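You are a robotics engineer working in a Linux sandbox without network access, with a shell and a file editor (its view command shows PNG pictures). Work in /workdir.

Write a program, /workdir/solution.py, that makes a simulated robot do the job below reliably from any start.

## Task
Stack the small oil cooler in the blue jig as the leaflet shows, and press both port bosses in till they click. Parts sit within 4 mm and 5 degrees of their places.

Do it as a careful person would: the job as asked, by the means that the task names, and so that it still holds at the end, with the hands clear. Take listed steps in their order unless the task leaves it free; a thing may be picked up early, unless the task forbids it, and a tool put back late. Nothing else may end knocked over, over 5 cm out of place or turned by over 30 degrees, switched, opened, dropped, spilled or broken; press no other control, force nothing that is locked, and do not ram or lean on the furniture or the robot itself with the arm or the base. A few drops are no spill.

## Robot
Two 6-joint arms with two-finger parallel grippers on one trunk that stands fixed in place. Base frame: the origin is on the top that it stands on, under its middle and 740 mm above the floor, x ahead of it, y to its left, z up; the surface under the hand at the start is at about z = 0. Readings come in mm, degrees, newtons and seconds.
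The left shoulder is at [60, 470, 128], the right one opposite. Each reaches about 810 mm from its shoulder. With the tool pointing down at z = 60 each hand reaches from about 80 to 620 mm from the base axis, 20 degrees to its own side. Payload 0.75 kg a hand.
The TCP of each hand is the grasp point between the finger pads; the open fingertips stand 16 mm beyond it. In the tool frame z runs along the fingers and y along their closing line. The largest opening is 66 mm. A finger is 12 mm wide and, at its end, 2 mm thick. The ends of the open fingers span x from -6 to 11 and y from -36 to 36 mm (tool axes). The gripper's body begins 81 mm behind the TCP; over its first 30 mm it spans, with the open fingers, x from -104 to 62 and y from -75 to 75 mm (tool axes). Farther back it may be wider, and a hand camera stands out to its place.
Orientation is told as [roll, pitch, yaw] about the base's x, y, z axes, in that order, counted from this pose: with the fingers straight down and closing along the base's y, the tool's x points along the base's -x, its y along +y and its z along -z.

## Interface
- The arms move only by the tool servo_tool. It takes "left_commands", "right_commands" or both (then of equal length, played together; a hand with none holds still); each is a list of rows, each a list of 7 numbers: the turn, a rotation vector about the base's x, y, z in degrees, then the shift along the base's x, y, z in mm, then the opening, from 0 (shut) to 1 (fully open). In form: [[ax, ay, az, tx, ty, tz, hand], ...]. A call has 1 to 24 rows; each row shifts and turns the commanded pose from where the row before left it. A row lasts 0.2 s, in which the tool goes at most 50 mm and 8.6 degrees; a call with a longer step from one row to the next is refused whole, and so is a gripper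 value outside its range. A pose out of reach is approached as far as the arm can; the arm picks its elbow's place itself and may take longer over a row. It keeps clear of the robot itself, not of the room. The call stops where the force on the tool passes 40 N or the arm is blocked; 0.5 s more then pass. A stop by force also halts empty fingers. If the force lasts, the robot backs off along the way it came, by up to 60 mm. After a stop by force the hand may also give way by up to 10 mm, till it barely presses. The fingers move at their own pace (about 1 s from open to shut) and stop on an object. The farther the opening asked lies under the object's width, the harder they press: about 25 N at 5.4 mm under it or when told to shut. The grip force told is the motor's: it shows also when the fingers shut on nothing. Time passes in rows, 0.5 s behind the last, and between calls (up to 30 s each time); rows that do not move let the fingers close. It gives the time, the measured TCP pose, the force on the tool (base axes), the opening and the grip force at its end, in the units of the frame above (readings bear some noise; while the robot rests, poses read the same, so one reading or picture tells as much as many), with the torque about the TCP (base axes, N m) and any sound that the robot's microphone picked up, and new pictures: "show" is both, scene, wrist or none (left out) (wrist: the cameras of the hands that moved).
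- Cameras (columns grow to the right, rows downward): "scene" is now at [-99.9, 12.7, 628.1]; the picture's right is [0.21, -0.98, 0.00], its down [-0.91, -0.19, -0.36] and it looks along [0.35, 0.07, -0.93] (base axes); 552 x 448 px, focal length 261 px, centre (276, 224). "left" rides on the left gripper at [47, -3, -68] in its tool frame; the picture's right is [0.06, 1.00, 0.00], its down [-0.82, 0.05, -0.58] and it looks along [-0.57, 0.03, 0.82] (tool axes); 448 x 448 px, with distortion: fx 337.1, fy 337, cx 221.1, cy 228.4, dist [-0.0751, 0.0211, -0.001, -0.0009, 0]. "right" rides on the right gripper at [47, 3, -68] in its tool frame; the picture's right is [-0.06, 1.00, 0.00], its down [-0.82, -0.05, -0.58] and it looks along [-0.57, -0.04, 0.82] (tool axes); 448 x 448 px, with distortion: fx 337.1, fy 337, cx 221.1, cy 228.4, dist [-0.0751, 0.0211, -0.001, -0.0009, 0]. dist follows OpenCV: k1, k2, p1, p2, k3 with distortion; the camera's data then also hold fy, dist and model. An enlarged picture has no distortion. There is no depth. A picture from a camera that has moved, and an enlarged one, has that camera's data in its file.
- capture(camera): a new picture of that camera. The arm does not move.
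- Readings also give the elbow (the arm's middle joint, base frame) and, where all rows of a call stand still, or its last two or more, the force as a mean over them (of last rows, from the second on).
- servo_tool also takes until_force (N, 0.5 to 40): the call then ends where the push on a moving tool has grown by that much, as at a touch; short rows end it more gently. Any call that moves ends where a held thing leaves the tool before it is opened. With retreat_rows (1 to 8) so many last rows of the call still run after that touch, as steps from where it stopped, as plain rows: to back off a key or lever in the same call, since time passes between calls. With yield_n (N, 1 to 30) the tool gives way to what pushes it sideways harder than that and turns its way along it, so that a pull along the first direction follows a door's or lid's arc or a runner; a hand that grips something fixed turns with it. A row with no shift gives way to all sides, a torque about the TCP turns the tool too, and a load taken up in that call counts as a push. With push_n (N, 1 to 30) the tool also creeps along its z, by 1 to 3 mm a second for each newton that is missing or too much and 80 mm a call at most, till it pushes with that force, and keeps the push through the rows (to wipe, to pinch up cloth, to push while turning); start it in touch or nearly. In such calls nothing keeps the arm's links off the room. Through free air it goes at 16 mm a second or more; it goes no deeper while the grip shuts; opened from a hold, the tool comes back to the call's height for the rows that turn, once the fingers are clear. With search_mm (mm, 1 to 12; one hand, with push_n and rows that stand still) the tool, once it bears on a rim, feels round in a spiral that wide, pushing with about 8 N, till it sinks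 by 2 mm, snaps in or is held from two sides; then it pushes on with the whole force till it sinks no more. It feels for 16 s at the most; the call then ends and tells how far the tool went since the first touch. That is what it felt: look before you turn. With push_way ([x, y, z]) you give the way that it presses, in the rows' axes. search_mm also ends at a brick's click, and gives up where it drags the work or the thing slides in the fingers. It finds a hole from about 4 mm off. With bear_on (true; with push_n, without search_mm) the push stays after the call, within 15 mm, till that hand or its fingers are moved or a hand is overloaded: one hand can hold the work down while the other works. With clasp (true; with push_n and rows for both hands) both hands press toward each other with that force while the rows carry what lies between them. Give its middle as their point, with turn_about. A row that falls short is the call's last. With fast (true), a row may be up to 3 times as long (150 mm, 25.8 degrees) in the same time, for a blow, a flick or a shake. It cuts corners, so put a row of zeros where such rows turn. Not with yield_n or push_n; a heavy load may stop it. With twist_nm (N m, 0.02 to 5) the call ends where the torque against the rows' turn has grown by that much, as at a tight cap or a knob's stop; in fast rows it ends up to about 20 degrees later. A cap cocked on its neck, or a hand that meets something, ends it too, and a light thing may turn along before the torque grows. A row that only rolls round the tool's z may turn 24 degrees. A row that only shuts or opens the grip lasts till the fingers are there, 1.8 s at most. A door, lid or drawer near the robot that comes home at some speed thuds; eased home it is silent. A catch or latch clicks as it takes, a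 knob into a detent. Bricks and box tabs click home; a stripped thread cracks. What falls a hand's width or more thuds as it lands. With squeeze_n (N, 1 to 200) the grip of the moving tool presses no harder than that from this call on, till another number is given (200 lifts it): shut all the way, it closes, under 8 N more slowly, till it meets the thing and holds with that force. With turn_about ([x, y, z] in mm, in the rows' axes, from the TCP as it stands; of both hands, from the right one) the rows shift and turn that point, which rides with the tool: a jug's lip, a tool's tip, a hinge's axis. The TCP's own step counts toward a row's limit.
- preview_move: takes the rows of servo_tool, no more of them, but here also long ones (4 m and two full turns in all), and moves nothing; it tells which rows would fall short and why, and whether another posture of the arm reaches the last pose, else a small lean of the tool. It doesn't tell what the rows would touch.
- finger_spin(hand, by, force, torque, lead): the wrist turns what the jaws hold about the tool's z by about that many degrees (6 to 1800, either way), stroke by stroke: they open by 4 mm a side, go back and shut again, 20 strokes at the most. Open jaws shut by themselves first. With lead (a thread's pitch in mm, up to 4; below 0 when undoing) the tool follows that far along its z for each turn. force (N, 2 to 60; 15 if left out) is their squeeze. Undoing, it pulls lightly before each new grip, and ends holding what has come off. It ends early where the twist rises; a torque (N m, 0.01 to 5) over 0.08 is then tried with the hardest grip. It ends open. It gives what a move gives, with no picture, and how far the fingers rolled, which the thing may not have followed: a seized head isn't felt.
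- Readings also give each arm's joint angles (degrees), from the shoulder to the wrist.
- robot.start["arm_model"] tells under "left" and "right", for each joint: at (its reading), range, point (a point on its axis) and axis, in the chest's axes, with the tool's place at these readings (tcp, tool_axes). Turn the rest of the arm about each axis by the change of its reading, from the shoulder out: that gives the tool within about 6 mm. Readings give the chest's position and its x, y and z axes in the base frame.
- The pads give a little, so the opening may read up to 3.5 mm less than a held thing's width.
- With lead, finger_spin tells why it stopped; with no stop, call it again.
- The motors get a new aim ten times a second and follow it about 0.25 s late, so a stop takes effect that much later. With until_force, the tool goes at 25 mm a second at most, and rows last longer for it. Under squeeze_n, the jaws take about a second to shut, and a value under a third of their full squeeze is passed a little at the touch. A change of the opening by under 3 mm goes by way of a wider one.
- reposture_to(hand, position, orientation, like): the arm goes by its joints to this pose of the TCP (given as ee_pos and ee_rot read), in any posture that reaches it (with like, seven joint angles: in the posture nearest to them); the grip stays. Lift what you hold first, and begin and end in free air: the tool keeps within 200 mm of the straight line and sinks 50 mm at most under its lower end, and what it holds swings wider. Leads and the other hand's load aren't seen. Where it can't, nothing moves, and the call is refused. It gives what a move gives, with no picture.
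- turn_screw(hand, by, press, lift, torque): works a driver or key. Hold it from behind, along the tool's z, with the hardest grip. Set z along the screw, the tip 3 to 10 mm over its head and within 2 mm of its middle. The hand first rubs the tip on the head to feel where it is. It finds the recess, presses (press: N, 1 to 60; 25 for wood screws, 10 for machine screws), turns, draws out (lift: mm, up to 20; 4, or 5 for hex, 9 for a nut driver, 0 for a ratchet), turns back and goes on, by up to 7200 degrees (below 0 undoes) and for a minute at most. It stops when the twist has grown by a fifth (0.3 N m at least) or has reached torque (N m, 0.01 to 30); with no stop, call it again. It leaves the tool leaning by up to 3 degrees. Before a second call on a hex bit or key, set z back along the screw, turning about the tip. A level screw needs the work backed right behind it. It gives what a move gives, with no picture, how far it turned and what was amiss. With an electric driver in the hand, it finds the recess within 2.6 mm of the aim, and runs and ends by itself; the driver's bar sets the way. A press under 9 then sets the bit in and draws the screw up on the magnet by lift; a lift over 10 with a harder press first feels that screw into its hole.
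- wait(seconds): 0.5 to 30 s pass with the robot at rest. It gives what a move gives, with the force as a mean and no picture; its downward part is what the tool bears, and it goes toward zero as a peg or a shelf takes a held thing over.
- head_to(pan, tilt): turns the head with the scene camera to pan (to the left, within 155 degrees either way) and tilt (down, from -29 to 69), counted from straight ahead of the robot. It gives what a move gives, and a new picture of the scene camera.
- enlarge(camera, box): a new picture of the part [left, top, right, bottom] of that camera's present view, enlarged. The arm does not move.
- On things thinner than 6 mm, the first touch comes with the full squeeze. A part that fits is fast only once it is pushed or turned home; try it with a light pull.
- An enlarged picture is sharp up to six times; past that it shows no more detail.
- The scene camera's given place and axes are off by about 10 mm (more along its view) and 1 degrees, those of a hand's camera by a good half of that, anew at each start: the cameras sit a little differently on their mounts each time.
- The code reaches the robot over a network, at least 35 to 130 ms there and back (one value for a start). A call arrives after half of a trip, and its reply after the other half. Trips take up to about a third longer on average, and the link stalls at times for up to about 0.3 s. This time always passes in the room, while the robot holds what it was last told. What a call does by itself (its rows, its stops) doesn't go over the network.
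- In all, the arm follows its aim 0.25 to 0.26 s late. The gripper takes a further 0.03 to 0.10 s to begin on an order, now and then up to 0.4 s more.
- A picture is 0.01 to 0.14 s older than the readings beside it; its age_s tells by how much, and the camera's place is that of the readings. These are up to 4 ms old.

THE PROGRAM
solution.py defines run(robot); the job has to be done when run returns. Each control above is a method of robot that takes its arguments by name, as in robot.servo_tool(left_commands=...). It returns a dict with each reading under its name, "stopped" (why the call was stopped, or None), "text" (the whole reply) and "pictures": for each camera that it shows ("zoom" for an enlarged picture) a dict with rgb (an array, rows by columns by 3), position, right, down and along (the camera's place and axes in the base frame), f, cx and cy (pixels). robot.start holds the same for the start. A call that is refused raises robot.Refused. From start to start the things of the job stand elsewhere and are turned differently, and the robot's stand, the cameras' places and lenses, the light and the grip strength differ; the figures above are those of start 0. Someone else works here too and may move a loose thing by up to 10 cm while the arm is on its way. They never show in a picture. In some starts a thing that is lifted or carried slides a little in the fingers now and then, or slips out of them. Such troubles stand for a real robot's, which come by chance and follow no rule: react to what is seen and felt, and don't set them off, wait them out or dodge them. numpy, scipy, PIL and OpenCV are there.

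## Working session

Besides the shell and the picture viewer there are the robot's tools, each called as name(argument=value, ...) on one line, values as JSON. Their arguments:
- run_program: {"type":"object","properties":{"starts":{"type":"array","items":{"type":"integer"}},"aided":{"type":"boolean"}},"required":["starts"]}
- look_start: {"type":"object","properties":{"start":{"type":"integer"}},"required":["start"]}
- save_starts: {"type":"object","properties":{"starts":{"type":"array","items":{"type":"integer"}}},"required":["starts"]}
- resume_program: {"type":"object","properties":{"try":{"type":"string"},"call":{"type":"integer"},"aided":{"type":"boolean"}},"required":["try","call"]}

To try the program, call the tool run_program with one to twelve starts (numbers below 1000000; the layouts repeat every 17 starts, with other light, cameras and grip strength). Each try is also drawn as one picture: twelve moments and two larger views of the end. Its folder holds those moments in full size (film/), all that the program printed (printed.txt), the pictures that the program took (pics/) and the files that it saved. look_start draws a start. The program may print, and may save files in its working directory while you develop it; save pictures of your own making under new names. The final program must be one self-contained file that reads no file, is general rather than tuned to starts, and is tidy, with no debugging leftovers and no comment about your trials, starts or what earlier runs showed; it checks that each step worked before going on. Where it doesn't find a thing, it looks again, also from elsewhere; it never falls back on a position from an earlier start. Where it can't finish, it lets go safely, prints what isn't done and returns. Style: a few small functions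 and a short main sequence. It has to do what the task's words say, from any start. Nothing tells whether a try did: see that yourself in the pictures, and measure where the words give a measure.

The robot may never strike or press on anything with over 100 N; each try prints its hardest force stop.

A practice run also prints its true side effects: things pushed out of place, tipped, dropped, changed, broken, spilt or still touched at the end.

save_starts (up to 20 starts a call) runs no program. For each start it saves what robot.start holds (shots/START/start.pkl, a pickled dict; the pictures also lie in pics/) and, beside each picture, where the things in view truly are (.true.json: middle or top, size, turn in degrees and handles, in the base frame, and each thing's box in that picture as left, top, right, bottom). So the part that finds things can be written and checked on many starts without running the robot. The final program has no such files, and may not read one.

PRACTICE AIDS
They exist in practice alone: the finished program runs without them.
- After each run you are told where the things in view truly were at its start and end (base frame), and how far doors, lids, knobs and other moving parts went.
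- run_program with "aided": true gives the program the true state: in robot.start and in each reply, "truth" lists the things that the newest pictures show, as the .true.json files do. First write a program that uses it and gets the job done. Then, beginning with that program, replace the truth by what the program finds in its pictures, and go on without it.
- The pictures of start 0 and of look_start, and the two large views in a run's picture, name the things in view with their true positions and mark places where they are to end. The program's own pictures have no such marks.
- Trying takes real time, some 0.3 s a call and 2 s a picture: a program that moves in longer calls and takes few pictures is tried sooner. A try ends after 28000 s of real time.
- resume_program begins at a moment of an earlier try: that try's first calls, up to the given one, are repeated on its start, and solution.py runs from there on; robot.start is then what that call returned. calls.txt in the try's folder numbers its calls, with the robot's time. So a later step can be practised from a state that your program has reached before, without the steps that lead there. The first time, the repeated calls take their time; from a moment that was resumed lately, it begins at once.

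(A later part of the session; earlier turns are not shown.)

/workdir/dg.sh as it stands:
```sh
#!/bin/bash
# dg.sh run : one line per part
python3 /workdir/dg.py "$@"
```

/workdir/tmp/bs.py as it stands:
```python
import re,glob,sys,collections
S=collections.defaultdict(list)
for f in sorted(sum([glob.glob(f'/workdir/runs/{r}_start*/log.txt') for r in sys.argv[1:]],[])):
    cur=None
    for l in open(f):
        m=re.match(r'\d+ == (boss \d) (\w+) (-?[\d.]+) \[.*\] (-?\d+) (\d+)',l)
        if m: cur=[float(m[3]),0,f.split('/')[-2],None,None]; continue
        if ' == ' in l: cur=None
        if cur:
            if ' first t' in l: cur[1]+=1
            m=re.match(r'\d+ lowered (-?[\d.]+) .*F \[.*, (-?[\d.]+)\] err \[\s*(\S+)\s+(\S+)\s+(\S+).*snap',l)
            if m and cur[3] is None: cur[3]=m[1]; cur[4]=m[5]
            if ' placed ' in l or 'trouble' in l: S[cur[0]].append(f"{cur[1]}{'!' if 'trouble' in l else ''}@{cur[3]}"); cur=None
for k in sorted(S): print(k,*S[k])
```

run_program(starts=[58,59,60,61,62,63,64,65,66,67,68,74])

```text
start 58: the program ran to its end; ended at 1131 s after 752 calls; force stops 0; side effects: none; picture: runs/040_start58/film.png
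truly, at the start (base frame, mm): lower tank middle [16.0, 249.0, 15.0], turned -105.0 degrees; flat tube middle [241.0, 416.0, 64.0], turned -85.0 degrees; flat tube middle [244.0, 386.0, 64.0], turned -85.0 degrees; flat tube middle [247.0, 356.0, 64.0], turned -85.0 degrees; flat tube middle [250.0, 326.0, 64.0], turned -85.0 degrees; flat tube middle [252.0, 296.0, 64.0], turned -85.0 degrees; flat tube middle [255.0, 266.0, 64.0], turned -85.0 degrees; side plate middle [239.0, 442.0, 64.0], turned -85.0 degrees; side plate middle [258.0, 235.0, 64.0], turned -85.0 degrees; fin strip middle [299.0, -74.0, 46.0], turned -98.0 degrees; fin strip middle [294.0, -103.0, 46.0], turned -98.0 degrees; fin strip middle [290.0, -133.0, 46.0], turned -98.0 degrees; fin strip middle [286.0, -163.0, 46.0], turned -98.0 degrees; fin strip middle [282.0, -192.0, 46.0], turned -98.0 degrees; fin strip middle [277.0, -222.0, 46.0], turned -98.0 degrees; fin strip middle [273.0, -252.0, 46.0], turned -98.0 degrees
truly, at the end (base frame, mm): lower tank middle [170.0, 49.0, 25.0], turned -90.0 degrees; flat tube middle [170.0, 97.0, 76.0], turned -90.0 degrees; flat tube middle [170.0, 78.0, 76.0], turned -90.0 degrees; flat tube middle [170.0, 59.0, 76.0], turned -90.0 degrees; flat tube middle [170.0, 40.0, 76.0], turned -90.0 degrees; flat tube middle [170.0, 21.0, 76.0], turned -90.0 degrees; flat tube middle [170.0, 2.0, 76.0], turned -90.0 degrees; side plate middle [170.0, 114.0, 76.0], turned -90.0 degrees; side plate middle [170.0, -15.0, 76.0], turned -90.0 degrees; fin strip middle [171.0, 106.0, 80.0], turned -91.0 degrees; fin strip middle [171.0, 68.0, 80.0], turned -90.0 degrees; fin strip middle [169.0, 49.0, 80.0], turned -90.0 degrees; fin strip middle [168.0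, 30.0, 80.0], turned -90.0 degrees; fin strip middle [168.0, 11.0, 80.0], turned -90.0 degrees; fin strip middle [169.0, -7.0, 80.0], turned -90.0 degrees; fin strip middle [169.0, 87.0, 80.0], turned 89.0 degrees
The cooler is stacked, and both bosses have clicked in.

start 59: the program ran to its end; ended at 1524 s after 1124 calls; force stops 0; side effects: none; picture: runs/040_start59/film.png
truly, at the start (base frame, mm): lower tank middle [82.0, 213.0, 15.0], turned -21.0 degrees; flat tube middle [304.0, 291.0, 64.0], turned -92.0 degrees; flat tube middle [303.0, 261.0, 64.0], turned -92.0 degrees; flat tube middle [302.0, 231.0, 64.0], turned -92.0 degrees; flat tube middle [301.0, 201.0, 64.0], turned -92.0 degrees; flat tube middle [299.0, 171.0, 64.0], turned -92.0 degrees; flat tube middle [298.0, 141.0, 64.0], turned -92.0 degrees; side plate middle [305.0, 319.0, 64.0], turned -92.0 degrees; side plate middle [297.0, 109.0, 64.0], turned -92.0 degrees; fin strip middle [317.0, -162.0, 46.0], turned -93.0 degrees; fin strip middle [315.0, -192.0, 46.0], turned -93.0 degrees; fin strip middle [314.0, -222.0, 46.0], turned -93.0 degrees; fin strip middle [313.0, -252.0, 46.0], turned -93.0 degrees; fin strip middle [311.0, -282.0, 46.0], turned -93.0 degrees; fin strip middle [310.0, -312.0, 46.0], turned -93.0 degrees; fin strip middle [308.0, -342.0, 46.0], turned -93.0 degrees
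truly, at the end (base frame, mm): lower tank middle [171.0, -1.0, 25.0], turned -90.0 degrees; flat tube middle [171.0, 45.0, 76.0], turned -90.0 degrees; flat tube middle [171.0, 26.0, 76.0], turned -90.0 degrees; flat tube middle [171.0, 7.0, 76.0], turned -90.0 degrees; flat tube middle [171.0, -12.0, 76.0], turned -90.0 degrees; flat tube middle [171.0, -31.0, 76.0], turned -90.0 degrees; flat tube middle [171.0, -50.0, 76.0], turned -90.0 degrees; side plate middle [171.0, 62.0, 76.0], turned -90.0 degrees; side plate middle [171.0, -67.0, 76.0], turned -90.0 degrees; fin strip middle [171.0, 55.0, 80.0], turned 90.0 degrees; fin strip middle [169.0, 36.0, 80.0], turned -90.0 degrees; fin strip middle [171.0, 17.0, 80.0], turned -90.0 degrees; fin strip middle [171.0, -2.0, 80.0], turned -90.0 degrees; fin strip middle [170.0, -21.0, 80.0], turned -90.0 degrees; fin strip middle [170.0, -40.0, 80.0], turned -90.0 degrees; fin strip middle [169.0, -59.0, 80.0], turned -90.0 degrees
Not finished: the left hand does not see the boss 1 where it was. Not in place: boss 1.

start 60: the program ran to its end; ended at 1062 s after 748 calls; force stops 0; side effects: none; picture: runs/040_start60/film.png
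truly, at the start (base frame, mm): lower tank middle [146.0, 303.0, 15.0], turned -122.0 degrees; flat tube middle [276.0, 361.0, 64.0], turned -77.0 degrees; flat tube middle [283.0, 332.0, 64.0], turned -77.0 degrees; flat tube middle [290.0, 302.0, 64.0], turned -77.0 degrees; flat tube middle [297.0, 273.0, 64.0], turned -77.0 degrees; flat tube middle [303.0, 244.0, 64.0], turned -77.0 degrees; flat tube middle [310.0, 215.0, 64.0], turned -77.0 degrees; side plate middle [270.0, 388.0, 64.0], turned -77.0 degrees; side plate middle [317.0, 183.0, 64.0], turned -77.0 degrees; fin strip middle [303.0, -207.0, 46.0], turned -108.0 degrees; fin strip middle [294.0, -236.0, 46.0], turned -108.0 degrees; fin strip middle [284.0, -265.0, 46.0], turned -108.0 degrees; fin strip middle [275.0, -293.0, 46.0], turned -108.0 degrees; fin strip middle [266.0, -322.0, 46.0], turned -108.0 degrees; fin strip middle [257.0, -350.0, 46.0], turned -108.0 degrees; fin strip middle [247.0, -379.0, 46.0], turned -108.0 degrees
truly, at the end (base frame, mm): lower tank middle [170.0, -1.0, 25.0], turned -90.0 degrees; flat tube middle [170.0, 28.0, 76.0], turned -90.0 degrees; flat tube middle [170.0, 9.0, 76.0], turned -90.0 degrees; flat tube middle [170.0, -10.0, 76.0], turned -90.0 degrees; flat tube middle [170.0, -29.0, 76.0], turned -90.0 degrees; flat tube middle [170.0, -48.0, 76.0], turned -90.0 degrees; side plate middle [170.0, -65.0, 76.0], turned -90.0 degrees; fin strip middle [169.0, 56.0, 80.0], turned 90.0 degrees; fin strip middle [171.0, 38.0, 80.0], turned -90.0 degrees; fin strip middle [170.0, 19.0, 80.0], turned -90.0 degrees; fin strip middle [170.0, 0.0, 80.0], turned -90.0 degrees; fin strip middle [170.0, -20.0, 80.0], turned -90.0 degrees; fin strip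 middle [169.0, -39.0, 80.0], turned -90.0 degrees; fin strip middle [168.0, -58.0, 80.0], turned -90.0 degrees; header plate middle [170.0, -1.0, 127.0], turned -90.0 degrees; upper tank middle [170.0, -2.0, 144.0], turned 90.0 degrees
The cooler is stacked, and both bosses have clicked in.

start 61: the program ran to its end; ended at 1107 s after 718 calls; force stops 0; side effects: none; picture: runs/040_start61/film.png
truly, at the start (base frame, mm): lower tank middle [21.0, 197.0, 15.0], turned -155.0 degrees; flat tube middle [216.0, 394.0, 64.0], turned -100.0 degrees; flat tube middle [211.0, 364.0, 64.0], turned -100.0 degrees; flat tube middle [206.0, 335.0, 64.0], turned -100.0 degrees; flat tube middle [200.0, 305.0, 64.0], turned -100.0 degrees; flat tube middle [195.0, 275.0, 64.0], turned -100.0 degrees; flat tube middle [190.0, 246.0, 64.0], turned -100.0 degrees; side plate middle [221.0, 421.0, 64.0], turned -100.0 degrees; side plate middle [184.0, 214.0, 64.0], turned -100.0 degrees; fin strip middle [192.0, -178.0, 46.0], turned -96.0 degrees; fin strip middle [189.0, -208.0, 46.0], turned -96.0 degrees; fin strip middle [186.0, -238.0, 46.0], turned -96.0 degrees; fin strip middle [182.0, -268.0, 46.0], turned -96.0 degrees; fin strip middle [179.0, -297.0, 46.0], turned -96.0 degrees; fin strip middle [176.0, -327.0, 46.0], turned -96.0 degrees; fin strip middle [172.0, -357.0, 46.0], turned -96.0 degrees
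truly, at the end (base frame, mm): lower tank middle [120.0, 0.0, 25.0], turned -90.0 degrees; flat tube middle [119.0, 47.0, 76.0], turned -90.0 degrees; flat tube middle [119.0, 28.0, 76.0], turned 90.0 degrees; flat tube middle [120.0, 9.0, 76.0], turned -90.0 degrees; flat tube middle [119.0, -10.0, 76.0], turned -90.0 degrees; flat tube middle [120.0, -29.0, 76.0], turned -90.0 degrees; flat tube middle [120.0, -48.0, 76.0], turned -90.0 degrees; side plate middle [120.0, -65.0, 76.0], turned -90.0 degrees; fin strip middle [119.0, 57.0, 80.0], turned -90.0 degrees; fin strip middle [118.0, 38.0, 80.0], turned -90.0 degrees; fin strip middle [120.0, 19.0, 80.0], turned -90.0 degrees; fin strip middle [120.0, 0.0, 80.0], turned -90.0 degrees; fin strip middle [119.0, -19.0, 80.0], turned -90.0 degrees; fin strip middle [120.0, -38.0, 80.0], turned 90.0 degrees; fin strip middle [121.0, -57.0, 80.0], turned 90.0 degrees; header plate middle [120.0, 1.0, 127.0], turned 91.0 degrees
The cooler is stacked, and both bosses have clicked in.

start 62: the program ran to its end; ended at 1093 s after 712 calls; force stops 0; side effects: none; picture: runs/040_start62/film.png
truly, at the start (base frame, mm): lower tank middle [58.0, 283.0, 15.0], turned -164.0 degrees; flat tube middle [209.0, 366.0, 64.0], turned -89.0 degrees; flat tube middle [209.0, 336.0, 64.0], turned -89.0 degrees; flat tube middle [209.0, 306.0, 64.0], turned -89.0 degrees; flat tube middle [210.0, 276.0, 64.0], turned -89.0 degrees; flat tube middle [210.0, 246.0, 64.0], turned -89.0 degrees; flat tube middle [210.0, 216.0, 64.0], turned -89.0 degrees; side plate middle [208.0, 394.0, 64.0], turned -89.0 degrees; side plate middle [211.0, 184.0, 64.0], turned -89.0 degrees; fin strip middle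 [232.0, -198.0, 46.0], turned -101.0 degrees; fin strip middle [226.0, -228.0, 46.0], turned -101.0 degrees; fin strip middle [220.0, -257.0, 46.0], turned -101.0 degrees; fin strip middle [214.0, -286.0, 46.0], turned -101.0 degrees; fin strip middle [208.0, -316.0, 46.0], turned -101.0 degrees; fin strip middle [203.0, -345.0, 46.0], turned -101.0 degrees; fin strip middle [197.0, -375.0, 46.0], turned -101.0 degrees
truly, at the end (base frame, mm): lower tank middle [120.0, -1.0, 25.0], turned -90.0 degrees; flat tube middle [120.0, 28.0, 76.0], turned -90.0 degrees; flat tube middle [120.0, 9.0, 76.0], turned -90.0 degrees; flat tube middle [120.0, -10.0, 76.0], turned -90.0 degrees; flat tube middle [120.0, -29.0, 76.0], turned -90.0 degrees; flat tube middle [120.0, -48.0, 76.0], turned -90.0 degrees; side plate middle [120.0, -65.0, 76.0], turned -90.0 degrees; fin strip middle [119.0, 57.0, 80.0], turned -90.0 degrees; fin strip middle [120.0, 38.0, 80.0], turned -90.0 degrees; fin strip middle [120.0, 19.0, 80.0], turned -90.0 degrees; fin strip middle [119.0, 0.0, 80.0], turned -90.0 degrees; fin strip middle [120.0, -19.0, 80.0], turned -90.0 degrees; fin strip middle [119.0, -38.0, 80.0], turned -90.0 degrees; fin strip middle [119.0, -57.0, 80.0], turned 90.0 degrees; header plate middle [120.0, -1.0, 127.0], turned 91.0 degrees; upper tank middle [120.0, 0.0, 144.0], turned 91.0 degrees
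The cooler is stacked, and both bosses have clicked in.

start 63: the program ran to its end; ended at 1053 s after 738 calls; force stops 0; side effects: none; picture: runs/040_start63/film.png
truly, at the start (base frame, mm): lower tank middle [272.0, -16.0, 15.0], turned 89.0 degrees; flat tube middle [243.0, 397.0, 64.0], turned -99.0 degrees; flat tube middle [239.0, 367.0, 64.0], turned -99.0 degrees; flat tube middle [234.0, 338.0, 64.0], turned -99.0 degrees; flat tube middle [230.0, 308.0, 64.0], turned -99.0 degrees; flat tube middle [225.0, 279.0, 64.0], turned -99.0 degrees; flat tube middle [220.0, 249.0, 64.0], turned -99.0 degrees; side plate middle [248.0, 425.0, 64.0], turned -99.0 degrees; side plate middle [216.0, 217.0, 64.0], turned -99.0 degrees; fin strip middle [270.0, -162.0, 46.0], turned -105.0 degrees; fin strip middle [262.0, -191.0, 46.0], turned -105.0 degrees; fin strip middle [254.0, -220.0, 46.0], turned -105.0 degrees; fin strip middle [247.0, -249.0, 46.0], turned -105.0 degrees; fin strip middle [239.0, -278.0, 46.0], turned -105.0 degrees; fin strip middle [231.0, -307.0, 46.0], turned -105.0 degrees; fin strip middle [223.0, -336.0, 46.0], turned -105.0 degrees
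truly, at the end (base frame, mm): lower tank middle [170.0, -1.0, 25.0], turned 90.0 degrees; flat tube middle [169.0, 47.0, 76.0], turned -90.0 degrees; flat tube middle [170.0, 28.0, 76.0], turned -90.0 degrees; flat tube middle [169.0, 9.0, 76.0], turned -90.0 degrees; flat tube middle [170.0, -10.0, 76.0], turned -90.0 degrees; flat tube middle [169.0, -29.0, 76.0], turned -90.0 degrees; flat tube middle [169.0, -48.0, 76.0], turned -90.0 degrees; side plate middle [169.0, -65.0, 76.0], turned -90.0 degrees; fin strip middle [168.0, 56.0, 80.0], turned -90.0 degrees; fin strip middle [169.0, 38.0, 80.0], turned -90.0 degrees; fin strip middle [169.0, 19.0, 80.0], turned -90.0 degrees; fin strip middle [167.0, -1.0, 80.0], turned -90.0 degrees; fin strip middle [170.0, -20.0, 80.0], turned -90.0 degrees; fin strip middle [169.0, -38.0, 80.0], turned -90.0 degrees; fin strip middle [169.0, -57.0, 80.0], turned -90.0 degrees; header plate middle [169.0, 0.0, 127.0], turned -90.0 degrees
The cooler is stacked, and both bosses have clicked in.

start 64: the program ran to its end; ended at 1078 s after 789 calls; force stops 0; side effects: none; picture: runs/040_start64/film.png
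truly, at the start (base frame, mm): lower tank middle [47.0, 171.0, 15.0], turned -78.0 degrees; flat tube middle [174.0, 221.0, 64.0], turned -60.0 degrees; flat tube middle [189.0, 195.0, 64.0], turned -60.0 degrees; flat tube middle [204.0, 169.0, 64.0], turned -60.0 degrees; flat tube middle [219.0, 143.0, 64.0], turned -60.0 degrees; flat tube middle [234.0, 117.0, 64.0], turned -60.0 degrees; flat tube middle [249.0, 91.0, 64.0], turned -60.0 degrees; side plate middle [160.0, 245.0, 64.0], turned -60.0 degrees; side plate middle [265.0, 63.0, 64.0], turned -60.0 degrees; fin strip middle [224.0, -254.0, 46.0], turned -85.0 degrees; fin strip middle [227.0, -284.0, 46.0], turned -85.0 degrees; fin strip middle [229.0, -314.0, 46.0], turned -85.0 degrees; fin strip middle [232.0, -343.0, 46.0], turned -85.0 degrees; fin strip middle [234.0, -373.0, 46.0], turned -85.0 degrees; fin strip middle [237.0, -403.0, 46.0], turned -85.0 degrees; fin strip middle [240.0, -433.0, 46.0], turned -85.0 degrees
truly, at the end (base frame, mm): lower tank middle [119.0, -49.0, 25.0], turned -90.0 degrees; flat tube middle [119.0, -78.0, 76.0], turned -90.0 degrees; flat tube middle [120.0, -59.0, 76.0], turned -90.0 degrees; flat tube middle [119.0, -2.0, 76.0], turned -90.0 degrees; flat tube middle [119.0, -21.0, 76.0], turned -90.0 degrees; flat tube middle [119.0, -40.0, 76.0], turned -90.0 degrees; flat tube middle [119.0, -97.0, 76.0], turned -90.0 degrees; side plate middle [120.0, 15.0, 76.0], turned -90.0 degrees; side plate middle [120.0, -114.0, 76.0], turned -90.0 degrees; fin strip middle [120.0, 7.0, 80.0], turned -90.0 degrees; fin strip middle [120.0, -12.0, 80.0], turned -90.0 degrees; fin strip middle [120.0, -31.0, 80.0], turned -90.0 degrees; fin strip middle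 [119.0, -50.0, 80.0], turned -90.0 degrees; fin strip middle [119.0, -68.0, 80.0], turned -90.0 degrees; fin strip middle [119.0, -87.0, 80.0], turned -90.0 degrees; fin strip middle [120.0, -106.0, 80.0], turned -90.0 degrees
The cooler is stacked, and both bosses have clicked in.

start 65: the program ran to its end; ended at 1125 s after 772 calls; force stops 0; side effects: none; picture: runs/040_start65/film.png
truly, at the start (base frame, mm): lower tank middle [119.0, 310.0, 15.0], turned 74.0 degrees; flat tube middle [306.0, 195.0, 64.0], turned -91.0 degrees; flat tube middle [305.0, 165.0, 64.0], turned -91.0 degrees; flat tube middle [304.0, 135.0, 64.0], turned -91.0 degrees; flat tube middle [304.0, 105.0, 64.0], turned -91.0 degrees; flat tube middle [303.0, 75.0, 64.0], turned -91.0 degrees; flat tube middle [302.0, 45.0, 64.0], turned -91.0 degrees; side plate middle [307.0, 223.0, 64.0], turned -91.0 degrees; side plate middle [301.0, 13.0, 64.0], turned -91.0 degrees; fin strip middle [245.0, -290.0, 46.0], turned -90.0 degrees; fin strip middle [245.0, -320.0, 46.0], turned -90.0 degrees; fin strip middle [245.0, -350.0, 46.0], turned -90.0 degrees; fin strip middle [245.0, -380.0, 46.0], turned -90.0 degrees; fin strip middle [245.0, -410.0, 46.0], turned -90.0 degrees; fin strip middle [245.0, -440.0, 46.0], turned -90.0 degrees; fin strip middle [245.0, -470.0, 46.0], turned -90.0 degrees
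truly, at the end (base frame, mm): lower tank middle [170.0, -100.0, 25.0], turned -90.0 degrees; flat tube middle [170.0, -110.0, 76.0], turned -90.0 degrees; flat tube middle [170.0, -91.0, 76.0], turned -90.0 degrees; flat tube middle [170.0, -53.0, 76.0], turned -90.0 degrees; flat tube middle [170.0, -72.0, 76.0], turned -90.0 degrees; flat tube middle [170.0, -129.0, 76.0], turned -90.0 degrees; flat tube middle [169.0, -148.0, 76.0], turned -90.0 degrees; side plate middle [170.0, -36.0, 76.0], turned -90.0 degrees; side plate middle [169.0, -165.0, 76.0], turned -90.0 degrees; fin strip middle [171.0, -43.0, 80.0], turned -90.0 degrees; fin strip middle [171.0, -62.0, 80.0], turned -90.0 degrees; fin strip middle [170.0, -81.0, 80.0], turned -90.0 degrees; fin strip middle [169.0, -100.0, 80.0], turned -90.0 degrees; fin strip middle [171.0, -119.0, 80.0], turned -91.0 degrees; fin strip middle [169.0, -139.0, 80.0], turned -91.0 degrees; fin strip middle [170.0, -157.0, 80.0], turned 89.0 degrees
The cooler is stacked, and both bosses have clicked in.

start 66: the program ran to its end; ended at 1135 s after 751 calls; force stops 0; side effects: none; picture: runs/040_start66/film.png
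truly, at the start (base frame, mm): lower tank middle [93.0, 170.0, 15.0], turned -146.0 degrees; flat tube middle [301.0, 382.0, 64.0], turned -86.0 degrees; flat tube middle [303.0, 352.0, 64.0], turned -86.0 degrees; flat tube middle [305.0, 322.0, 64.0], turned -86.0 degrees; flat tube middle [307.0, 292.0, 64.0], turned -86.0 degrees; flat tube middle [309.0, 262.0, 64.0], turned -86.0 degrees; flat tube middle [311.0, 232.0, 64.0], turned -86.0 degrees; side plate middle [299.0, 409.0, 64.0], turned -86.0 degrees; side plate middle [313.0, 200.0, 64.0], turned -86.0 degrees; fin strip middle [267.0, -176.0, 46.0], turned -77.0 degrees; fin strip middle [274.0, -206.0, 46.0], turned -77.0 degrees; fin strip middle [280.0, -235.0, 46.0], turned -77.0 degrees; fin strip middle [287.0, -264.0, 46.0], turned -77.0 degrees; fin strip middle [293.0, -293.0, 46.0], turned -77.0 degrees; fin strip middle [300.0, -323.0, 46.0], turned -77.0 degrees; fin strip middle [306.0, -352.0, 46.0], turned -77.0 degrees
truly, at the end (base frame, mm): lower tank middle [169.0, -1.0, 25.0], turned -90.0 degrees; flat tube middle [169.0, 28.0, 76.0], turned -90.0 degrees; flat tube middle [169.0, 9.0, 76.0], turned -90.0 degrees; flat tube middle [169.0, -10.0, 76.0], turned -90.0 degrees; flat tube middle [169.0, -29.0, 76.0], turned -90.0 degrees; flat tube middle [169.0, -48.0, 76.0], turned -90.0 degrees; side plate middle [169.0, -65.0, 76.0], turned -90.0 degrees; fin strip middle [170.0, 56.0, 80.0], turned 90.0 degrees; fin strip middle [167.0, 37.0, 80.0], turned -90.0 degrees; fin strip middle [169.0, 19.0, 80.0], turned -90.0 degrees; fin strip middle [168.0, -1.0, 80.0], turned -90.0 degrees; fin strip middle [169.0, -20.0, 80.0], turned -90.0 degrees; fin strip middle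 [169.0, -38.0, 80.0], turned -90.0 degrees; fin strip middle [169.0, -57.0, 80.0], turned -90.0 degrees; header plate middle [169.0, 0.0, 127.0], turned 90.0 degrees; upper tank middle [169.0, 0.0, 144.0], turned -90.0 degrees
The cooler is stacked, and both bosses have clicked in.

start 67: the program ran to its end; ended at 1059 s after 736 calls; force stops 0; side effects: none; picture: runs/040_start67/film.png
truly, at the start (base frame, mm): lower tank middle [77.0, 314.0, 15.0], turned -45.0 degrees; flat tube middle [237.0, 316.0, 64.0], turned -95.0 degrees; flat tube middle [234.0, 286.0, 64.0], turned -95.0 degrees; flat tube middle [231.0, 256.0, 64.0], turned -95.0 degrees; flat tube middle [229.0, 226.0, 64.0], turned -95.0 degrees; flat tube middle [226.0, 196.0, 64.0], turned -95.0 degrees; flat tube middle [223.0, 166.0, 64.0], turned -95.0 degrees; side plate middle [239.0, 344.0, 64.0], turned -95.0 degrees; side plate middle [220.0, 134.0, 64.0], turned -95.0 degrees; fin strip middle [304.0, -136.0, 46.0], turned -106.0 degrees; fin strip middle [295.0, -165.0, 46.0], turned -106.0 degrees; fin strip middle [287.0, -194.0, 46.0], turned -106.0 degrees; fin strip middle [278.0, -223.0, 46.0], turned -106.0 degrees; fin strip middle [270.0, -251.0, 46.0], turned -106.0 degrees; fin strip middle [261.0, -280.0, 46.0], turned -106.0 degrees; fin strip middle [253.0, -309.0, 46.0], turned -106.0 degrees
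truly, at the end (base frame, mm): lower tank middle [170.0, -50.0, 25.0], turned 90.0 degrees; flat tube middle [170.0, -98.0, 76.0], turned -90.0 degrees; flat tube middle [170.0, -79.0, 76.0], turned -90.0 degrees; flat tube middle [170.0, -3.0, 76.0], turned -90.0 degrees; flat tube middle [170.0, -22.0, 76.0], turned -90.0 degrees; flat tube middle [170.0, -41.0, 76.0], turned -90.0 degrees; flat tube middle [170.0, -60.0, 76.0], turned -90.0 degrees; side plate middle [170.0, 14.0, 76.0], turned -90.0 degrees; side plate middle [170.0, -115.0, 76.0], turned -90.0 degrees; fin strip middle [171.0, 7.0, 80.0], turned -90.0 degrees; fin strip middle [170.0, -12.0, 80.0], turned -90.0 degrees; fin strip middle [169.0, -31.0, 80.0], turned -90.0 degrees; fin strip middle [170.0, -50.0, 80.0], turned -90.0 degrees; fin strip middle [170.0, -69.0, 80.0], turned -90.0 degrees; fin strip middle [168.0, -88.0, 80.0], turned -90.0 degrees; fin strip middle [170.0, -107.0, 80.0], turned -90.0 degrees
The cooler is stacked, and both bosses have clicked in.

start 68: the program ran to its end; ended at 1039 s after 831 calls; force stops 0; side effects: none; picture: runs/040_start68/film.png
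truly, at the start (base frame, mm): lower tank middle [97.0, 307.0, 15.0], turned 78.0 degrees; flat tube middle [250.0, 270.0, 64.0], turned -75.0 degrees; flat tube middle [258.0, 241.0, 64.0], turned -75.0 degrees; flat tube middle [266.0, 212.0, 64.0], turned -75.0 degrees; flat tube middle [274.0, 183.0, 64.0], turned -75.0 degrees; flat tube middle [281.0, 154.0, 64.0], turned -75.0 degrees; flat tube middle [289.0, 125.0, 64.0], turned -75.0 degrees; side plate middle [243.0, 297.0, 64.0], turned -75.0 degrees; side plate middle [297.0, 94.0, 64.0], turned -75.0 degrees; fin strip middle [293.0, -88.0, 46.0], turned -90.0 degrees; fin strip middle [293.0, -118.0, 46.0], turned -90.0 degrees; fin strip middle [293.0, -148.0, 46.0], turned -90.0 degrees; fin strip middle [293.0, -178.0, 46.0], turned -90.0 degrees; fin strip middle [293.0, -208.0, 46.0], turned -90.0 degrees; fin strip middle [293.0, -238.0, 46.0], turned -90.0 degrees; fin strip middle [293.0, -268.0, 46.0], turned -90.0 degrees
truly, at the end (base frame, mm): lower tank middle [170.0, 0.0, 25.0], turned 90.0 degrees; flat tube middle [170.0, 48.0, 76.0], turned -90.0 degrees; flat tube middle [170.0, 29.0, 76.0], turned -90.0 degrees; flat tube middle [170.0, 10.0, 76.0], turned -90.0 degrees; flat tube middle [170.0, -9.0, 76.0], turned -90.0 degrees; flat tube middle [170.0, -28.0, 76.0], turned -90.0 degrees; flat tube middle [170.0, -47.0, 76.0], turned -90.0 degrees; side plate middle [170.0, -64.0, 76.0], turned -90.0 degrees; fin strip middle [168.0, 39.0, 80.0], turned -90.0 degrees; fin strip middle [171.0, 19.0, 80.0], turned -90.0 degrees; fin strip middle [169.0, 0.0, 80.0], turned -90.0 degrees; fin strip middle [169.0, -19.0, 80.0], turned -90.0 degrees; fin strip middle [169.0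, -38.0, 80.0], turned -90.0 degrees; fin strip middle [169.0, -57.0, 80.0], turned -90.0 degrees; fin strip middle [169.0, 58.0, 80.0], turned -90.0 degrees; header plate middle [170.0, 1.0, 127.0], turned 91.0 degrees
The cooler is stacked, and both bosses have clicked in.

start 74: the program ran to its end; ended at 1018 s after 709 calls; force stops 0; side effects: none; picture: runs/040_start74/film.png
truly, at the start (base frame, mm): lower tank middle [85.0, 286.0, 15.0], turned -84.0 degrees; flat tube middle [249.0, 332.0, 64.0], turned -103.0 degrees; flat tube middle [243.0, 303.0, 64.0], turned -103.0 degrees; flat tube middle [236.0, 274.0, 64.0], turned -103.0 degrees; flat tube middle [229.0, 244.0, 64.0], turned -103.0 degrees; flat tube middle [223.0, 215.0, 64.0], turned -103.0 degrees; flat tube middle [216.0, 186.0, 64.0], turned -103.0 degrees; side plate middle [255.0, 359.0, 64.0], turned -103.0 degrees; side plate middle [209.0, 155.0, 64.0], turned -103.0 degrees; fin strip middle [227.0, -201.0, 46.0], turned -98.0 degrees; fin strip middle [223.0, -230.0, 46.0], turned -98.0 degrees; fin strip middle [219.0, -260.0, 46.0], turned -98.0 degrees; fin strip middle [215.0, -290.0, 46.0], turned -98.0 degrees; fin strip middle [211.0, -320.0, 46.0], turned -98.0 degrees; fin strip middle [207.0, -349.0, 46.0], turned -98.0 degrees; fin strip middle [203.0, -379.0, 46.0], turned -98.0 degrees
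truly, at the end (base frame, mm): lower tank middle [120.0, -51.0, 25.0], turned -90.0 degrees; flat tube middle [120.0, -79.0, 76.0], turned -90.0 degrees; flat tube middle [121.0, -60.0, 76.0], turned -90.0 degrees; flat tube middle [120.0, -3.0, 76.0], turned -90.0 degrees; flat tube middle [120.0, -22.0, 76.0], turned -90.0 degrees; flat tube middle [121.0, -41.0, 76.0], turned -90.0 degrees; flat tube middle [120.0, -98.0, 76.0], turned -90.0 degrees; side plate middle [120.0, 14.0, 76.0], turned -90.0 degrees; side plate middle [121.0, -115.0, 76.0], turned -90.0 degrees; fin strip middle [122.0, 6.0, 80.0], turned -90.0 degrees; fin strip middle [122.0, -13.0, 80.0], turned -90.0 degrees; fin strip middle [122.0, -32.0, 80.0], turned -90.0 degrees; fin strip middle [121.0, -50.0, 80.0], turned -90.0 degrees; fin strip middle [120.0, -69.0, 80.0], turned -90.0 degrees; fin strip middle [121.0, -88.0, 80.0], turned -90.0 degrees; fin strip middle [121.0, -108.0, 80.0], turned -90.0 degrees
The cooler is stacked, and both bosses have clicked in.
```

```bash
cd /workdir && ./dg.sh 040 | cut -c1-460; python3 tmp/bs.py 040
```

```text
040_start58 asideRboss2-10 lowerL0 tube1L0 tube2L0 tube3L0 tube4L0 tube5L0 tube6L0 side1L10<1.00 2.0 -0.8> side2L0x2 fin7L30 fin1R-20 fin6R20 fin5R10 fin4R10 fin3R10 fin2R0 headerR10 upperR10 boss2R0 snap boss1L0 snap 745 ALL DONE 752 cpu 136
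040_start59 asideLboss1-20 lowerL0 tube1L10 tube2L10 tube3L10 tube4L0<1.00 -2.4 -0.2> tube5L0 tube6L0 side1L20 side2L0 fin7R-10 fin6R10 fin5R10 fin4R10 fin3R0x2 fin2R0 fin1R0 headerR0 upperR0 boss1R10 
   !!684 trouble the right hand gets no view of the boss 1 
   693 recovered [array([  70. ,  135.6, -135.1]), array([149.9, 302.8,  -0.5])] boss2L10 snap boss1L40 
   !!757 trouble the left hand does not see the boss 1 where it was 
   766 recovered [array([  70. ,  135.6, -135.2])] boss1L20x12 
   !!957 trouble the boss 1 does not go in 
   973 recovered [array([  74.5,  144.6, -129.4])] boss1L40 
   !!1005 trouble the left hand does not see the boss 1 where it was 
   1014 recovered [array([  74.6,  144.6, -129.6])] boss1L40 
   !!1063 trouble the left hand does not see the boss 1 where it was 
   1072 recovered [array([  75.1,  144. , -132.4])] boss1L30 
   !!1116 trouble the left hand does not see the boss 1 where it was 1124 cpu 172
040_start60 lowerL0 tube1L10 tube2L10 tube3L10 tube4L10 tube5L0 tube6L0 side1L20 side2L0 fin7R-10 fin6R10<1.00 -1.7 -1.0> fin5R10 fin4R10 fin3R0 fin2R0x2 fin1R0x2 headerR0 upperR0 boss2R10 snap boss1L0 snap 741 ALL DONE 748 cpu 128
040_start61 lowerL0 tube1L0 tube2L10 tube3L10 tube4L0 tube5L10 tube6L0 side1L20 side2L10 fin7R10 fin6R10 fin5R10 fin4R0 fin3R0x2 fin2R10 fin1R20 headerR0 upperR0 boss1L10 snap boss2L-10 snap 711 ALL DONE 718 cpu 122
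040_start62 lowerL0 tube1L0 tube2L10 tube3L10 tube4L0 tube5L0 tube6L0 side1L20 side2L10 fin7R10 fin6R10 fin5R10 fin4R0 fin3R0 fin2R0 fin1R10 headerR0 upperR0 boss2L10 snap boss1L0 snap 705 ALL DONE 712 cpu 123
040_start63 lowerL0 tube1L10 tube2L10 tube3L10 tube4L0 tube5L0 tube6L0 side1L20 side2L0 fin7R20 fin6R10 fin5R10 fin4R0 fin3R0x2 fin2R0 fin1R0 headerR0 upperR-10 boss1L10 snap boss2L0 snap 731 ALL DONE 738 cpu 125
040_start64 lowerL0 tube1L10 tube6L20 tube5L20 tube2L10 tube3L10 tube4L0 side1L30 side2L0 fin7R0 fin6R0 fin5R0 fin4R0 fin3R10x2 fin2R0 fin1R0 headerR10 upperR10 
   !!639 trouble the right hand does not see the upper tank where it was 
   649 recovered [array([  28. , -258.4,   93. ]), array([-18.2, 291.6,  -0.4]), array([-69.1, 117.7,   0. ])] upperR0 boss2L20 snap boss1L0 snap 782 ALL DONE 789 cpu 131
040_start65 lowerL10 tube1R30 tube2R30 tube6L30 tube5L20 tube3L20 tube4L20 side1R20 side2L10 fin7R0 fin6R0 fin5R0 fin4R0 fin3R0 fin2R0 fin1R0 headerR0 upperR0 boss2R10 snap boss1L10 snap 765 ALL DONE 772 cpu 125
040_start66 lowerL0 tube1L0 tube2L10 tube3L10 tube4L0 tube5L0 tube6L0 side1L20 side2L0 fin7R-10<1.00 2.2 1.1> fin6R10x2<1.00 -2.1 1.7> fin5R10x2 fin4R0<1.00 -1.9 0.9> fin3R0 fin2R0x2 fin1R0 headerR0 upperR-10 boss2L10 snap boss1L0 snap 744 ALL DONE 751 cpu 131
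040_start67 lowerL10 tube6L20 tube5L20 tube1L20 tube2L10 tube3L10 tube4L10 side1L30 side2L0 fin7R10 fin6R0 fin5R0 fin4R0 fin3R0 fin2R0 fin1R0 headerR0 upperR0 boss1R30 
   !!614 trouble the right hand gets no view of the boss 1 
   623 recovered [array([ 14.6, 179.5,  -0. ]), array([353.9, 295.5,  -0.1])] boss2L20 snap boss1L0x2<1.00 -1.7 0.2> snap 729 ALL DONE 736 cpu 136
040_start68 lowerL-10 tube1L10 tube2L10 tube3L10 tube4L0 tube5L0 tube6L0 side1L20 side2L0 fin1R20 fin7R10 fin6R10 fin5R10 fin4R0 fin3R0 fin2R0 headerR0 upperR0 boss1L10 snap boss2L-10 snap 824 ALL DONE 831 cpu 124
040_start74 lowerL-10 tube1L10 tube6L20 tube5L20 tube2L10 tube3L10 tube4L0 side1L30 side2L0 fin7R0 fin6R0x2 fin5R0x2 fin4R0 fin3R10 fin2R0 fin1R0 headerR0 upperR0 boss2R0 snap boss1L0 snap 702 ALL DONE 709 cpu 125
-10.0 1@0 1@-5
0.0 1@-5 1@-5 1@0 1@0 1@2.5 1@0 1@0 2@-9 1@-5 1@0
10.0 0!@None 1@2.5 1@-5 1@0 1@-5 1@2.5 1@0 1@-5 1@0 1@0
20.0 12!@None 1@-5 1@2.5
30.0 0!@None 0!@None
40.0 0!@None 0!@None 0!@None
```

```bash
cd /workdir && grep -v scan runs/040_start59/log.txt | awk '$1<=110' | cut -c1-260 | head -50;  grep -v scan runs/040_start59/log.txt | awk '$1>=670 && $1<=850' | grep -v "lowered\|hover" | cut -c1-200 | head -70
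```

```text
3 True
6 True
10   fit001 survey 0.83 [-0.   0.2 -0.1 -0.5 -0.  -0. ] 
10   fit002 survey 0.93 [ 7.7 -6.5 -0.3  0.   0.  -1.1] 
10 plinths 0.9266974673880866 [ 7.7 -6.5 -0.3  0.   0.  -1.1]
10 missing []
10 jig[168.   0. -90.] wall[ 327. -689.    0.] leaflet[495. -45. -91.] lower tank[ 80. 214. 158.] header plate[ 164. -254.  122.] upper tank[  31. -206.   92.] boss 1[ 75. -31.   0.] boss 2[150. 303.  -0.] tube rack[300. 216.  87.] fin rack[ 311. -251.   87.]
15   fit003 visit 0.83 [ 8.3  3.   3.9  0.3 -1.3  2. ] 
23   fit004 visit 0.84 [ -4.9 -14.    2.3  -3.    1.1   4.3] 
32 == aside left boss 1 -20 [ 0.  0. 17.] 0 [ 74.9 -30.9   0.    0.    0.    0. ] [ 55. 125.   0.   0.   0.   0.]
36   fit005 visit 0.93 [ 1.8  1.5  6.8  0.2 -0.4  0. ] 
40   fit006 fit_group 0.83 [-2.3 -1.2 -4.6  0.   0.  -0. ] [0.2 0.3 1.7 1.  1.  2. ]
44 gripped t 86.7 gap 25.3 F [0.2, -1.4, 0.5] fix [ 1.8  0.3 -7.1] [-0.   1.3 -2.2] 
45 lifted t 89.3 gap 25.3 F [-0.9, 2.8, -2.3] fix [ 1.8  0.3 -7.1] [-0.   1.3 -2.2] 
46   fit007 see_held 0.92 [-0.8  0.5 -0.9 -0.   0.1  0. ] [0.4 0.3 1.1 1.  2.4 1. ]
49 lowered 14 t 97.7 gap 25.3 F [-0.1, -0.1, -0.4] err [-1.1 -0.8 15.6 -0.3  0.1  0.1] fix [ 1.8  0.3 -7.1] [-0.   1.3 -2.2] 
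50 lowered 10 t 99.4 gap 25.3 F [-0.2, -1.1, 0.3] err [-1.3  0.4 11.   0.   0.2 -0. ] fix [ 1.8  0.3 -7.1] [-0.   1.3 -2.2] 
51 lowered 8 t 100.8 gap 25.3 F [-0.3, 0.1, -0.3] err [-1.2  1.4  9.2  0.1  0.2 -0. ] fix [ 1.8  0.3 -7.1] [-0.   1.3 -2.2] 
52 lowered 6 t 102.3 gap 25.3 F [-0.1, 0.8, -0.3] err [-0.6 -0.1  7.3 -0.1  0.1  0.2] fix [ 1.8  0.3 -7.1] [-0.   1.3 -2.2] 
53 lowered 4 t 103.7 gap 25.3 F [-0.8, 1.6, -0.7] err [-1.   0.5  4.5  0.   0.1  0.2] fix [ 1.8  0.3 -7.1] [-0.   1.3 -2.2] 
54 lowered 2 t 105.1 gap 25.3 F [-0.3, 4.2, -0.4] err [ 0.4  0.1  3.7 -0.2  0.  -0. ] fix [ 1.8  0.3 -7.1] [-0.   1.3 -2.2] 
55 lowered 0 t 106.5 gap 25.3 F [-0.4, 0.5, -0.2] err [-0.7  2.   1.3 -0.   0.   0.3] fix [ 1.8  0.3 -7.1] [-0.   1.3 -2.2] 
56 lowered -2 t 108.4 gap 25.3 F [-0.1, 1.7, -1.5] err [-0.3  1.2 -1.9 -0.1  0.   0.2] fix [ 1.8  0.3 -7.1] [-0.   1.3 -2.2] 
57 lowered -4 t 109.8 gap 25.3 F [1.2, -0.7, 3.8] err [ 0.4  0.2 -1.8 -0.3 -0.1  0.1] fix [ 1.8  0.3 -7.1] [-0.   1.3 -2.2] 
58 lowered -6 t 111.2 gap 25.3 F [0.6, 1.2, 5.9] err [ 0.4 -0.1 -1.9 -0.4 -0.1  0.1] fix [ 1.8  0.3 -7.1] [-0.   1.3 -2.2] 
65 checkpoint 0
67 == lower tank left 0.0 [ 0.  0. 17.] 0 0 42.0
71   fit008 visit 0.91 [ 1.5 -0.5 -1.5 -1.  -0.5  0.2] 
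75   fit009 fit_group 0.88 [-0.3 -3.7  0.4  0.2  0.4 -0.1] [0.3 0.2 0.6 0.8 0.5 0.3]
80 gripped t 145.2 gap 53.7 F [0.2, 0.7, 3.3] fix [-1.  -2.5 -2.3] [-0.8  2.1 -1.8] 
81 lifted t 148.0 gap 53.7 F [-0.1, 1.5, -4.8] fix [-1.  -2.5 -2.3] [-0.8  2.1 -1.8] 
82   fit010 see_held 0.61 [-0.5  0.5 -0.2  0.2  0.2 -0.2] [0.2 0.2 0.3 0.8 0.4 0.3]
84 over t 154.1 gap 53.7 F [-1.5, 5.0, -3.2] err [-6.4 -3.5 -3.9 -0.2  0.3 -0.3] fix [-1.  -0.4 -3.7] [-0.5  1.3 -2.1] 
85   fit011 see_held 0.62 [-0.3 -0.3  0.5  0.1  0.2  0.1] [0.3 0.2 0.4 0.5 0.4 0.3]
85   fit012 see_held 0.63 [-0.4 -0.3  0.7  0.3  0.4  0.2] [0.3 0.3 0.5 0.7 0.4 0.3]
85   fit013 see_held 0.63 [-0.5 -0.3  0.7  0.4  0.4  0.2] [0.3 0.3 0.5 0.7 0.4 0.3]
90   fit014 see_held 0.59 [-0.4  0.9  0.6  0.1  0.6 -0.6] [0.3 0.2 0.4 0.5 0.3 0.3]
90   fit015 fit_group 0.94 [ 0.5 -1.  -0.4 -0.  -0.  -0.2] [3.2 1.2 0.6 1.1 0.6 0.4]
91   fit016 measure 0.62 [ 0.9 -0.8 -0.3  0.7 -0.5  0.5] [0.4 0.5 0.8 0.7 0.6 0.4]
91 first t 161.2 gap 53.7 F [-1.1, 1.4, -3.3] err [0.1 2.6 2.3 1.  0.1 0. ] fix [-3.7  1.  -3.6] [-1.1  0.6 -1.3] 
96   fit017 see_held 0.63 [ 0.5 -0.4 -0.7  0.1 -0.6  0.2] [0.3 0.2 0.4 0.5 0.4 0.3]
96   fit018 fit_group 0.93 [ 1.  -0.4 -0.2  0.  -0.2  0.2] [0.8 0.4 0.5 0.4 0.3 0.3]
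97   fit019 measure 0.6 [ 0.3  0.2  0.  -0.1 -0.   0.1] [0.3 0.4 0.6 0.6 0.5 0.3]
97 hover t 168.2 gap 53.7 F [1.2, -3.8, -3.8] err [ 0.   0.6 -2.  -0.1 -0.2  0.2] fix [-2.7  1.  -3.4] [-1.1  0.9 -1.4] 
99   fit020 see_held 0.62 [ 0.2 -0.1 -0.3  0.1 -0.3  0.1] [0.3 0.2 0.4 0.5 0.4 0.3]
99   fit021 fit_group 0.94 [ 0.6  0.  -0.   0.1 -0.1  0.2] [0.8 0.4 0.5 0.4 0.3 0.3]
100   fit022 measure 0.61 [ 0.2  0.3  0.1 -0.1  0.   0. ] [0.3 0.4 0.6 0.6 0.5 0.3]
100 hover t 170.1 gap 53.7 F [1.5, -4.3, -3.5] err [-0.3  0.2 -1.6 -0.2 -0.3  0.2] fix [-1.8  0.8 -3.3] [-0.9  1.  -1.6] 
101 lowered 2 t 172.5 gap 53.7 F [-2.1, 5.2, -3.3] err [-0.6  0.2  5.9  0.1 -0.5 -0.2] fix [-1.8  0.8 -3.3] [-0.9  1.  -1.6] 
102 lowered -2 t 174.3 gap 53.7 F [-0.7, 6.8, -1.2] err [ 0.8  0.4  2.7  0.2 -0.6 -0.2] fix [-1.8  0.8 -3.3] [-0.9  1.  -1.6] 
671   fit205 see_held 0.63 [-0. -0. -0.  0.  0.  0.] [0.4 0.2 0.4 0.5 0.4 0.2]
671   fit206 fit_group 0.0 [0. 0. 0. 0. 0. 0.] [4.  4.  3.  1.2 1.2 1.5]
672   fit207 measure 0.79 [ 0.4  0.2  0.5  0.1  0.1 -0.1] [0.5 1.  1.6 0.9 1.  0.6]
672   fit208 fit_group 0.66 [ 0.1 -0.  -0.  -0.  -0.  -0. ] [0.9 0.3 0.1 0.1 0.1 0.3]
672 first t 1012.1 gap 46.6 F [1.2, 2.6, -2.4] err [ 1.   0.5  0.   0.  -0.1 -0. ] fix [-5.   6.3 -2.7] [-2.2  1.3  4.6] 
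674   fit209 see_held 0.67 [-0.1  0.  -0.   0.  -0.   0. ] [0.4 0.2 0.4 0.5 0.4 0.2]
674   fit210 fit_group 0.0 [0. 0. 0. 0. 0. 0.] [1.2 1.2 1.  0.4 0.4 0.4]
675   fit211 measure 0.8 [-0.   0.1 -0.  -0.   0.   0. ] [0.4 0.6 0.9 0.6 0.5 0.3]
675   fit212 fit_group 0.74 [ 0.2 -0.1  0.  -0.   0.   0. ] [1.3 0.3 0.1 0.1 0.1 0.3]
682   fit213 shows 0.87 [ 0.5  0.   0.1  0.1  0.1 -0. ] [0.4 0.4 0.5 0.4 0.8 0.5]
682 upper tank placed 1 [ 0.5  0.   0.1  0.1  0.1 -0. ]
682 checkpoint 18
684 == boss 1 right 10.0 [ 0.  0. 17.] 0 340 178.0000295715515
684 !! trouble the right hand gets no view of the boss 1
692 stances [52. 73. 48. 35.]
693 stances [84. 63. 50. 50.]
693 recovered [array([  70. ,  135.6, -135.1]), array([149.9, 302.8,  -0.5])]
695 == boss 2 left 10.0 [ 0.  0. 17.] 0 220 178.0000295715515
700   fit214 visit 0.91 [-0.5 -2.   6.5 -0.6  0.6 -0. ] 
704   fit215 fit_group 0.85 [-0.4  2.6 -5.3  0.  -0.3  0.2] [0.7 0.2 1.3 0.9 0.9 2. ]
708 gripped t 1071.5 gap 25.9 F [1.0, -0.8, 1.1] fix [ 3.4  0.1 -3.9] [ 0.2  1.7 -2.2] 
709 lifted t 1074.1 gap 25.9 F [0.8, 0.2, -1.7] fix [ 3.4  0.1 -3.9] [ 0.2  1.7 -2.2] 
710   fit216 see_held 0.83 [-0.1 -0.4 -1.1  0.  -0.4  0. ] [0.7 0.2 0.9 0.9 1.6 1. ]
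713 over t 1082.8 gap 25.9 F [-1.5, 8.5, -4.5] err [ 1.4 -1.5 -1.4  0.3 -0.7  0.3] fix [ 0.6 -2.8 -2.9] [-0.4  1.9 -2. ] 
714   fit217 see_held 0.85 [ 0.  -0.  -0.1  0.  -0.1  0. ] [0.5 0.2 0.6 0.5 0.9 0.5]
717   fit218 see_held 0.8 [ 0.   0.  -0.1  0.  -0.1  0. ] [0.5 0.2 0.6 0.5 0.9 0.5]
717   fit219 fit_group 0.87 [ 0.2  1.4 -0.3  0.1 -0.1 -0.1] [0.6 0.6 1.6 1.2 1.2 1.1]
717 first t 1084.8 gap 25.9 F [-0.3, 1.6, -1.3] err [21.7 -2.1 -1.5 -0.2 -0.1  0.1] fix [-0.1 -3.5 -2.6] [-0.3  1.9 -1.9] 
725   fit220 see_held 0.85 [ 0.  -0.  -0.1  0.  -0.1  0. ] [0.5 0.2 0.6 0.5 0.9 0.5]
725   fit221 fit_group 0.71 [ 0.5  0.6  0.5  0.1  0.  -0.1] [1.  0.8 0.8 0.4 0.4 0.4]
733   fit222 see_held 0.84 [ 0.  -0.  -0.   0.  -0.1  0. ] [0.5 0.2 0.6 0.5 0.9 0.5]
733   fit223 fit_group 0.64 [-0.2 -0.3 -0.  -0.  -0.  -0. ] [1.  0.8 0.8 0.4 0.4 0.4]
739   fit224 see_held 0.85 [ 0. -0. -0.  0. -0.  0.] [0.5 0.2 0.6 0.5 0.9 0.5]
739   fit225 fit_group 0.58 [-0.2 -0.1 -0.  -0.  -0.   0. ] [0.7 0.6 0.8 0.4 0.4 0.4]
740 !! heard: snap
746   fit226 shows 0.88 [ 0.1  0.3  0.   0.  -0.   0. ] [0.5 0.4 0.5 0.5 0.9 1. ]
746 boss 2 placed 1 [ 0.1  0.3  0.   0.  -0.   0. ]
746 checkpoint 19
753 == boss 1 left 40.0 [ 0.  0. 17.] 0 220 196.0000295715515
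757 !! trouble the left hand does not see the boss 1 where it was
766 stances [52. 73. 49. 35.]
766 recovered [array([  70. ,  135.6, -135.2])]
779 == boss 1 left 20.0 [ 0.  0. 17.] -5 200 196.0000295715515
788   fit227 fit_group 0.39 [-3.   4.4  1.1  0.  -0.   0.3] [0.6 0.8 2.5 1.  1.  1.9]
793 gripped t 1167.4 gap 25.0 F [0.7, -3.0, -0.1] fix [-1.8 -0.3 -1. ] [-0.4  1.8 -2. ] snap
794 lifted t 1170.0 gap 25.0 F [0.5, -1.7, -1.1] fix [-1.8 -0.3 -1. ] [-0.4  1.8 -2. ] snap
795   fit228 see_held 0.39 [ 0.3  1.   2.2 -0.1 -2.   0. ] [1.2 0.3 1.1 1.  2.1 1. ]
798 over t 1178.5 gap 25.0 F [0.9, -2.2, 1.4] err [ 1.3  2.4  4.  -0.2  0.3 -0.1] fix [-0.2 -3.4 -3.1] [-0.3  1.8 -1.8] 
799   fit229 see_held 0.26 [ 0.8  0.5  0.8 -0.1  0.1  0. ] [0.8 0.3 0.7 0.5 1.  0.5]
799   fit230 see_held 0.42 [ 0.6  0.8  2.5 -0.2 -5.9  1. ] [1.2 0.4 1.2 1.  3.  8.1]
799   fit231 see_held 0.41 [-0.3  1.   3.1 -0.1 -2.6  0.5] [1.6 0.4 1.5 1.  2.4 3. ]
803   fit232 see_held 0.42 [ 0.   0.1  0.2 -0.  -0.1  0. ] [0.7 0.3 0.7 0.5 1.  0.5]
803   fit233 fit_group 0.75 [ 0.6 -0.8 -1.1  0.   0.   0.2] [0.5 0.4 0.9 1.1 1.1 0.7]
803 first t 1182.5 gap 25.0 F [-1.7, 5.0, -2.9] err [20.6  0.1  1.  -0.  -0.4 -0.3] fix [ 0.6 -2.4 -2. ] [-0.2  1.8 -2. ] 
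812   fit234 see_held 0.46 [-0.   0.   0.2 -0.  -0.2  0. ] [0.6 0.3 0.7 0.5 0.9 0.5]
812   fit235 fit_group 0.75 [ 0.3 -0.1  0.5  0.  -0.   0. ] [0.5 0.3 0.7 0.4 0.4 0.3]
817   fit236 see_held 0.45 [-0.   0.   0.1 -0.  -0.3  0. ] [0.6 0.3 0.7 0.5 0.9 0.5]
817   fit237 fit_group 0.75 [-0.1 -0.1  0.1 -0.   0.  -0. ] [0.5 0.3 0.7 0.4 0.4 0.3]
825   fit238 see_held 0.46 [ 0.2  0.   0.2 -0.  -2.2  0. ] [0.9 0.3 1.  0.5 2.1 0.5]
825   fit239 see_held 0.47 [ 0.3 -0.   0.3 -0.1 -3.7  1.4] [1.1 0.4 1.2 0.9 2.6 7.7]
825   fit240 see_held 0.46 [ 0.2  0.   0.3 -0.  -2.1  0.3] [1.4 0.4 1.5 0.9 2.3 2.9]
825   fit241 fit_group 0.79 [ 2.2 -0.5 -0.5  0.1  0.1 -0.3] [0.4 0.4 0.9 1.1 1.1 0.6]
825 first t 1208.3 gap 25.1 F [-0.2, 0.0, -0.2] err [21.1  0.3 -2.9 -0.  -2.   0.1] fix [ 0.4  0.6 -2.3] [-0.1  1.7 -1.8] 
830   fit242 see_held 0.47 [-0.   0.  -0.   0.  -0.1  0. ] [0.6 0.3 0.7 0.5 0.9 0.5]
830   fit243 fit_group 0.75 [ 0.4  0.1  0.3 -0.  -0.   0.1] [0.5 0.3 0.7 0.4 0.4 0.3]
838   fit244 see_held 0.43 [ 0.3  0.  -0.1  0.  -1.9  0. ] [0.9 0.3 1.  0.5 2.2 0.5]
838   fit245 see_held 0.42 [ 0.5 -0.1 -0.1 -0.  -2.9  0.8] [1.2 0.4 1.3 1.  2.9 7.7]
838   fit246 see_held 0.43 [ 0.6 -0.  -0.4  0.  -2.2  0.4] [1.3 0.4 1.7 0.9 2.4 2.9]
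838   fit247 fit_group 0.79 [ 0.2  0.1 -0.2  0.1  0.1  0. ] [0.4 0.4 0.9 1.1 1.1 0.6]
838 first t 1225.0 gap 25.1 F [-0.5, 3.8, -0.9] err [21.2 -0.1  1.3 -0.1 -2.   0. ] fix [ 0.3  1.6 -2.5] [-0.   1.6 -1.9] 
```

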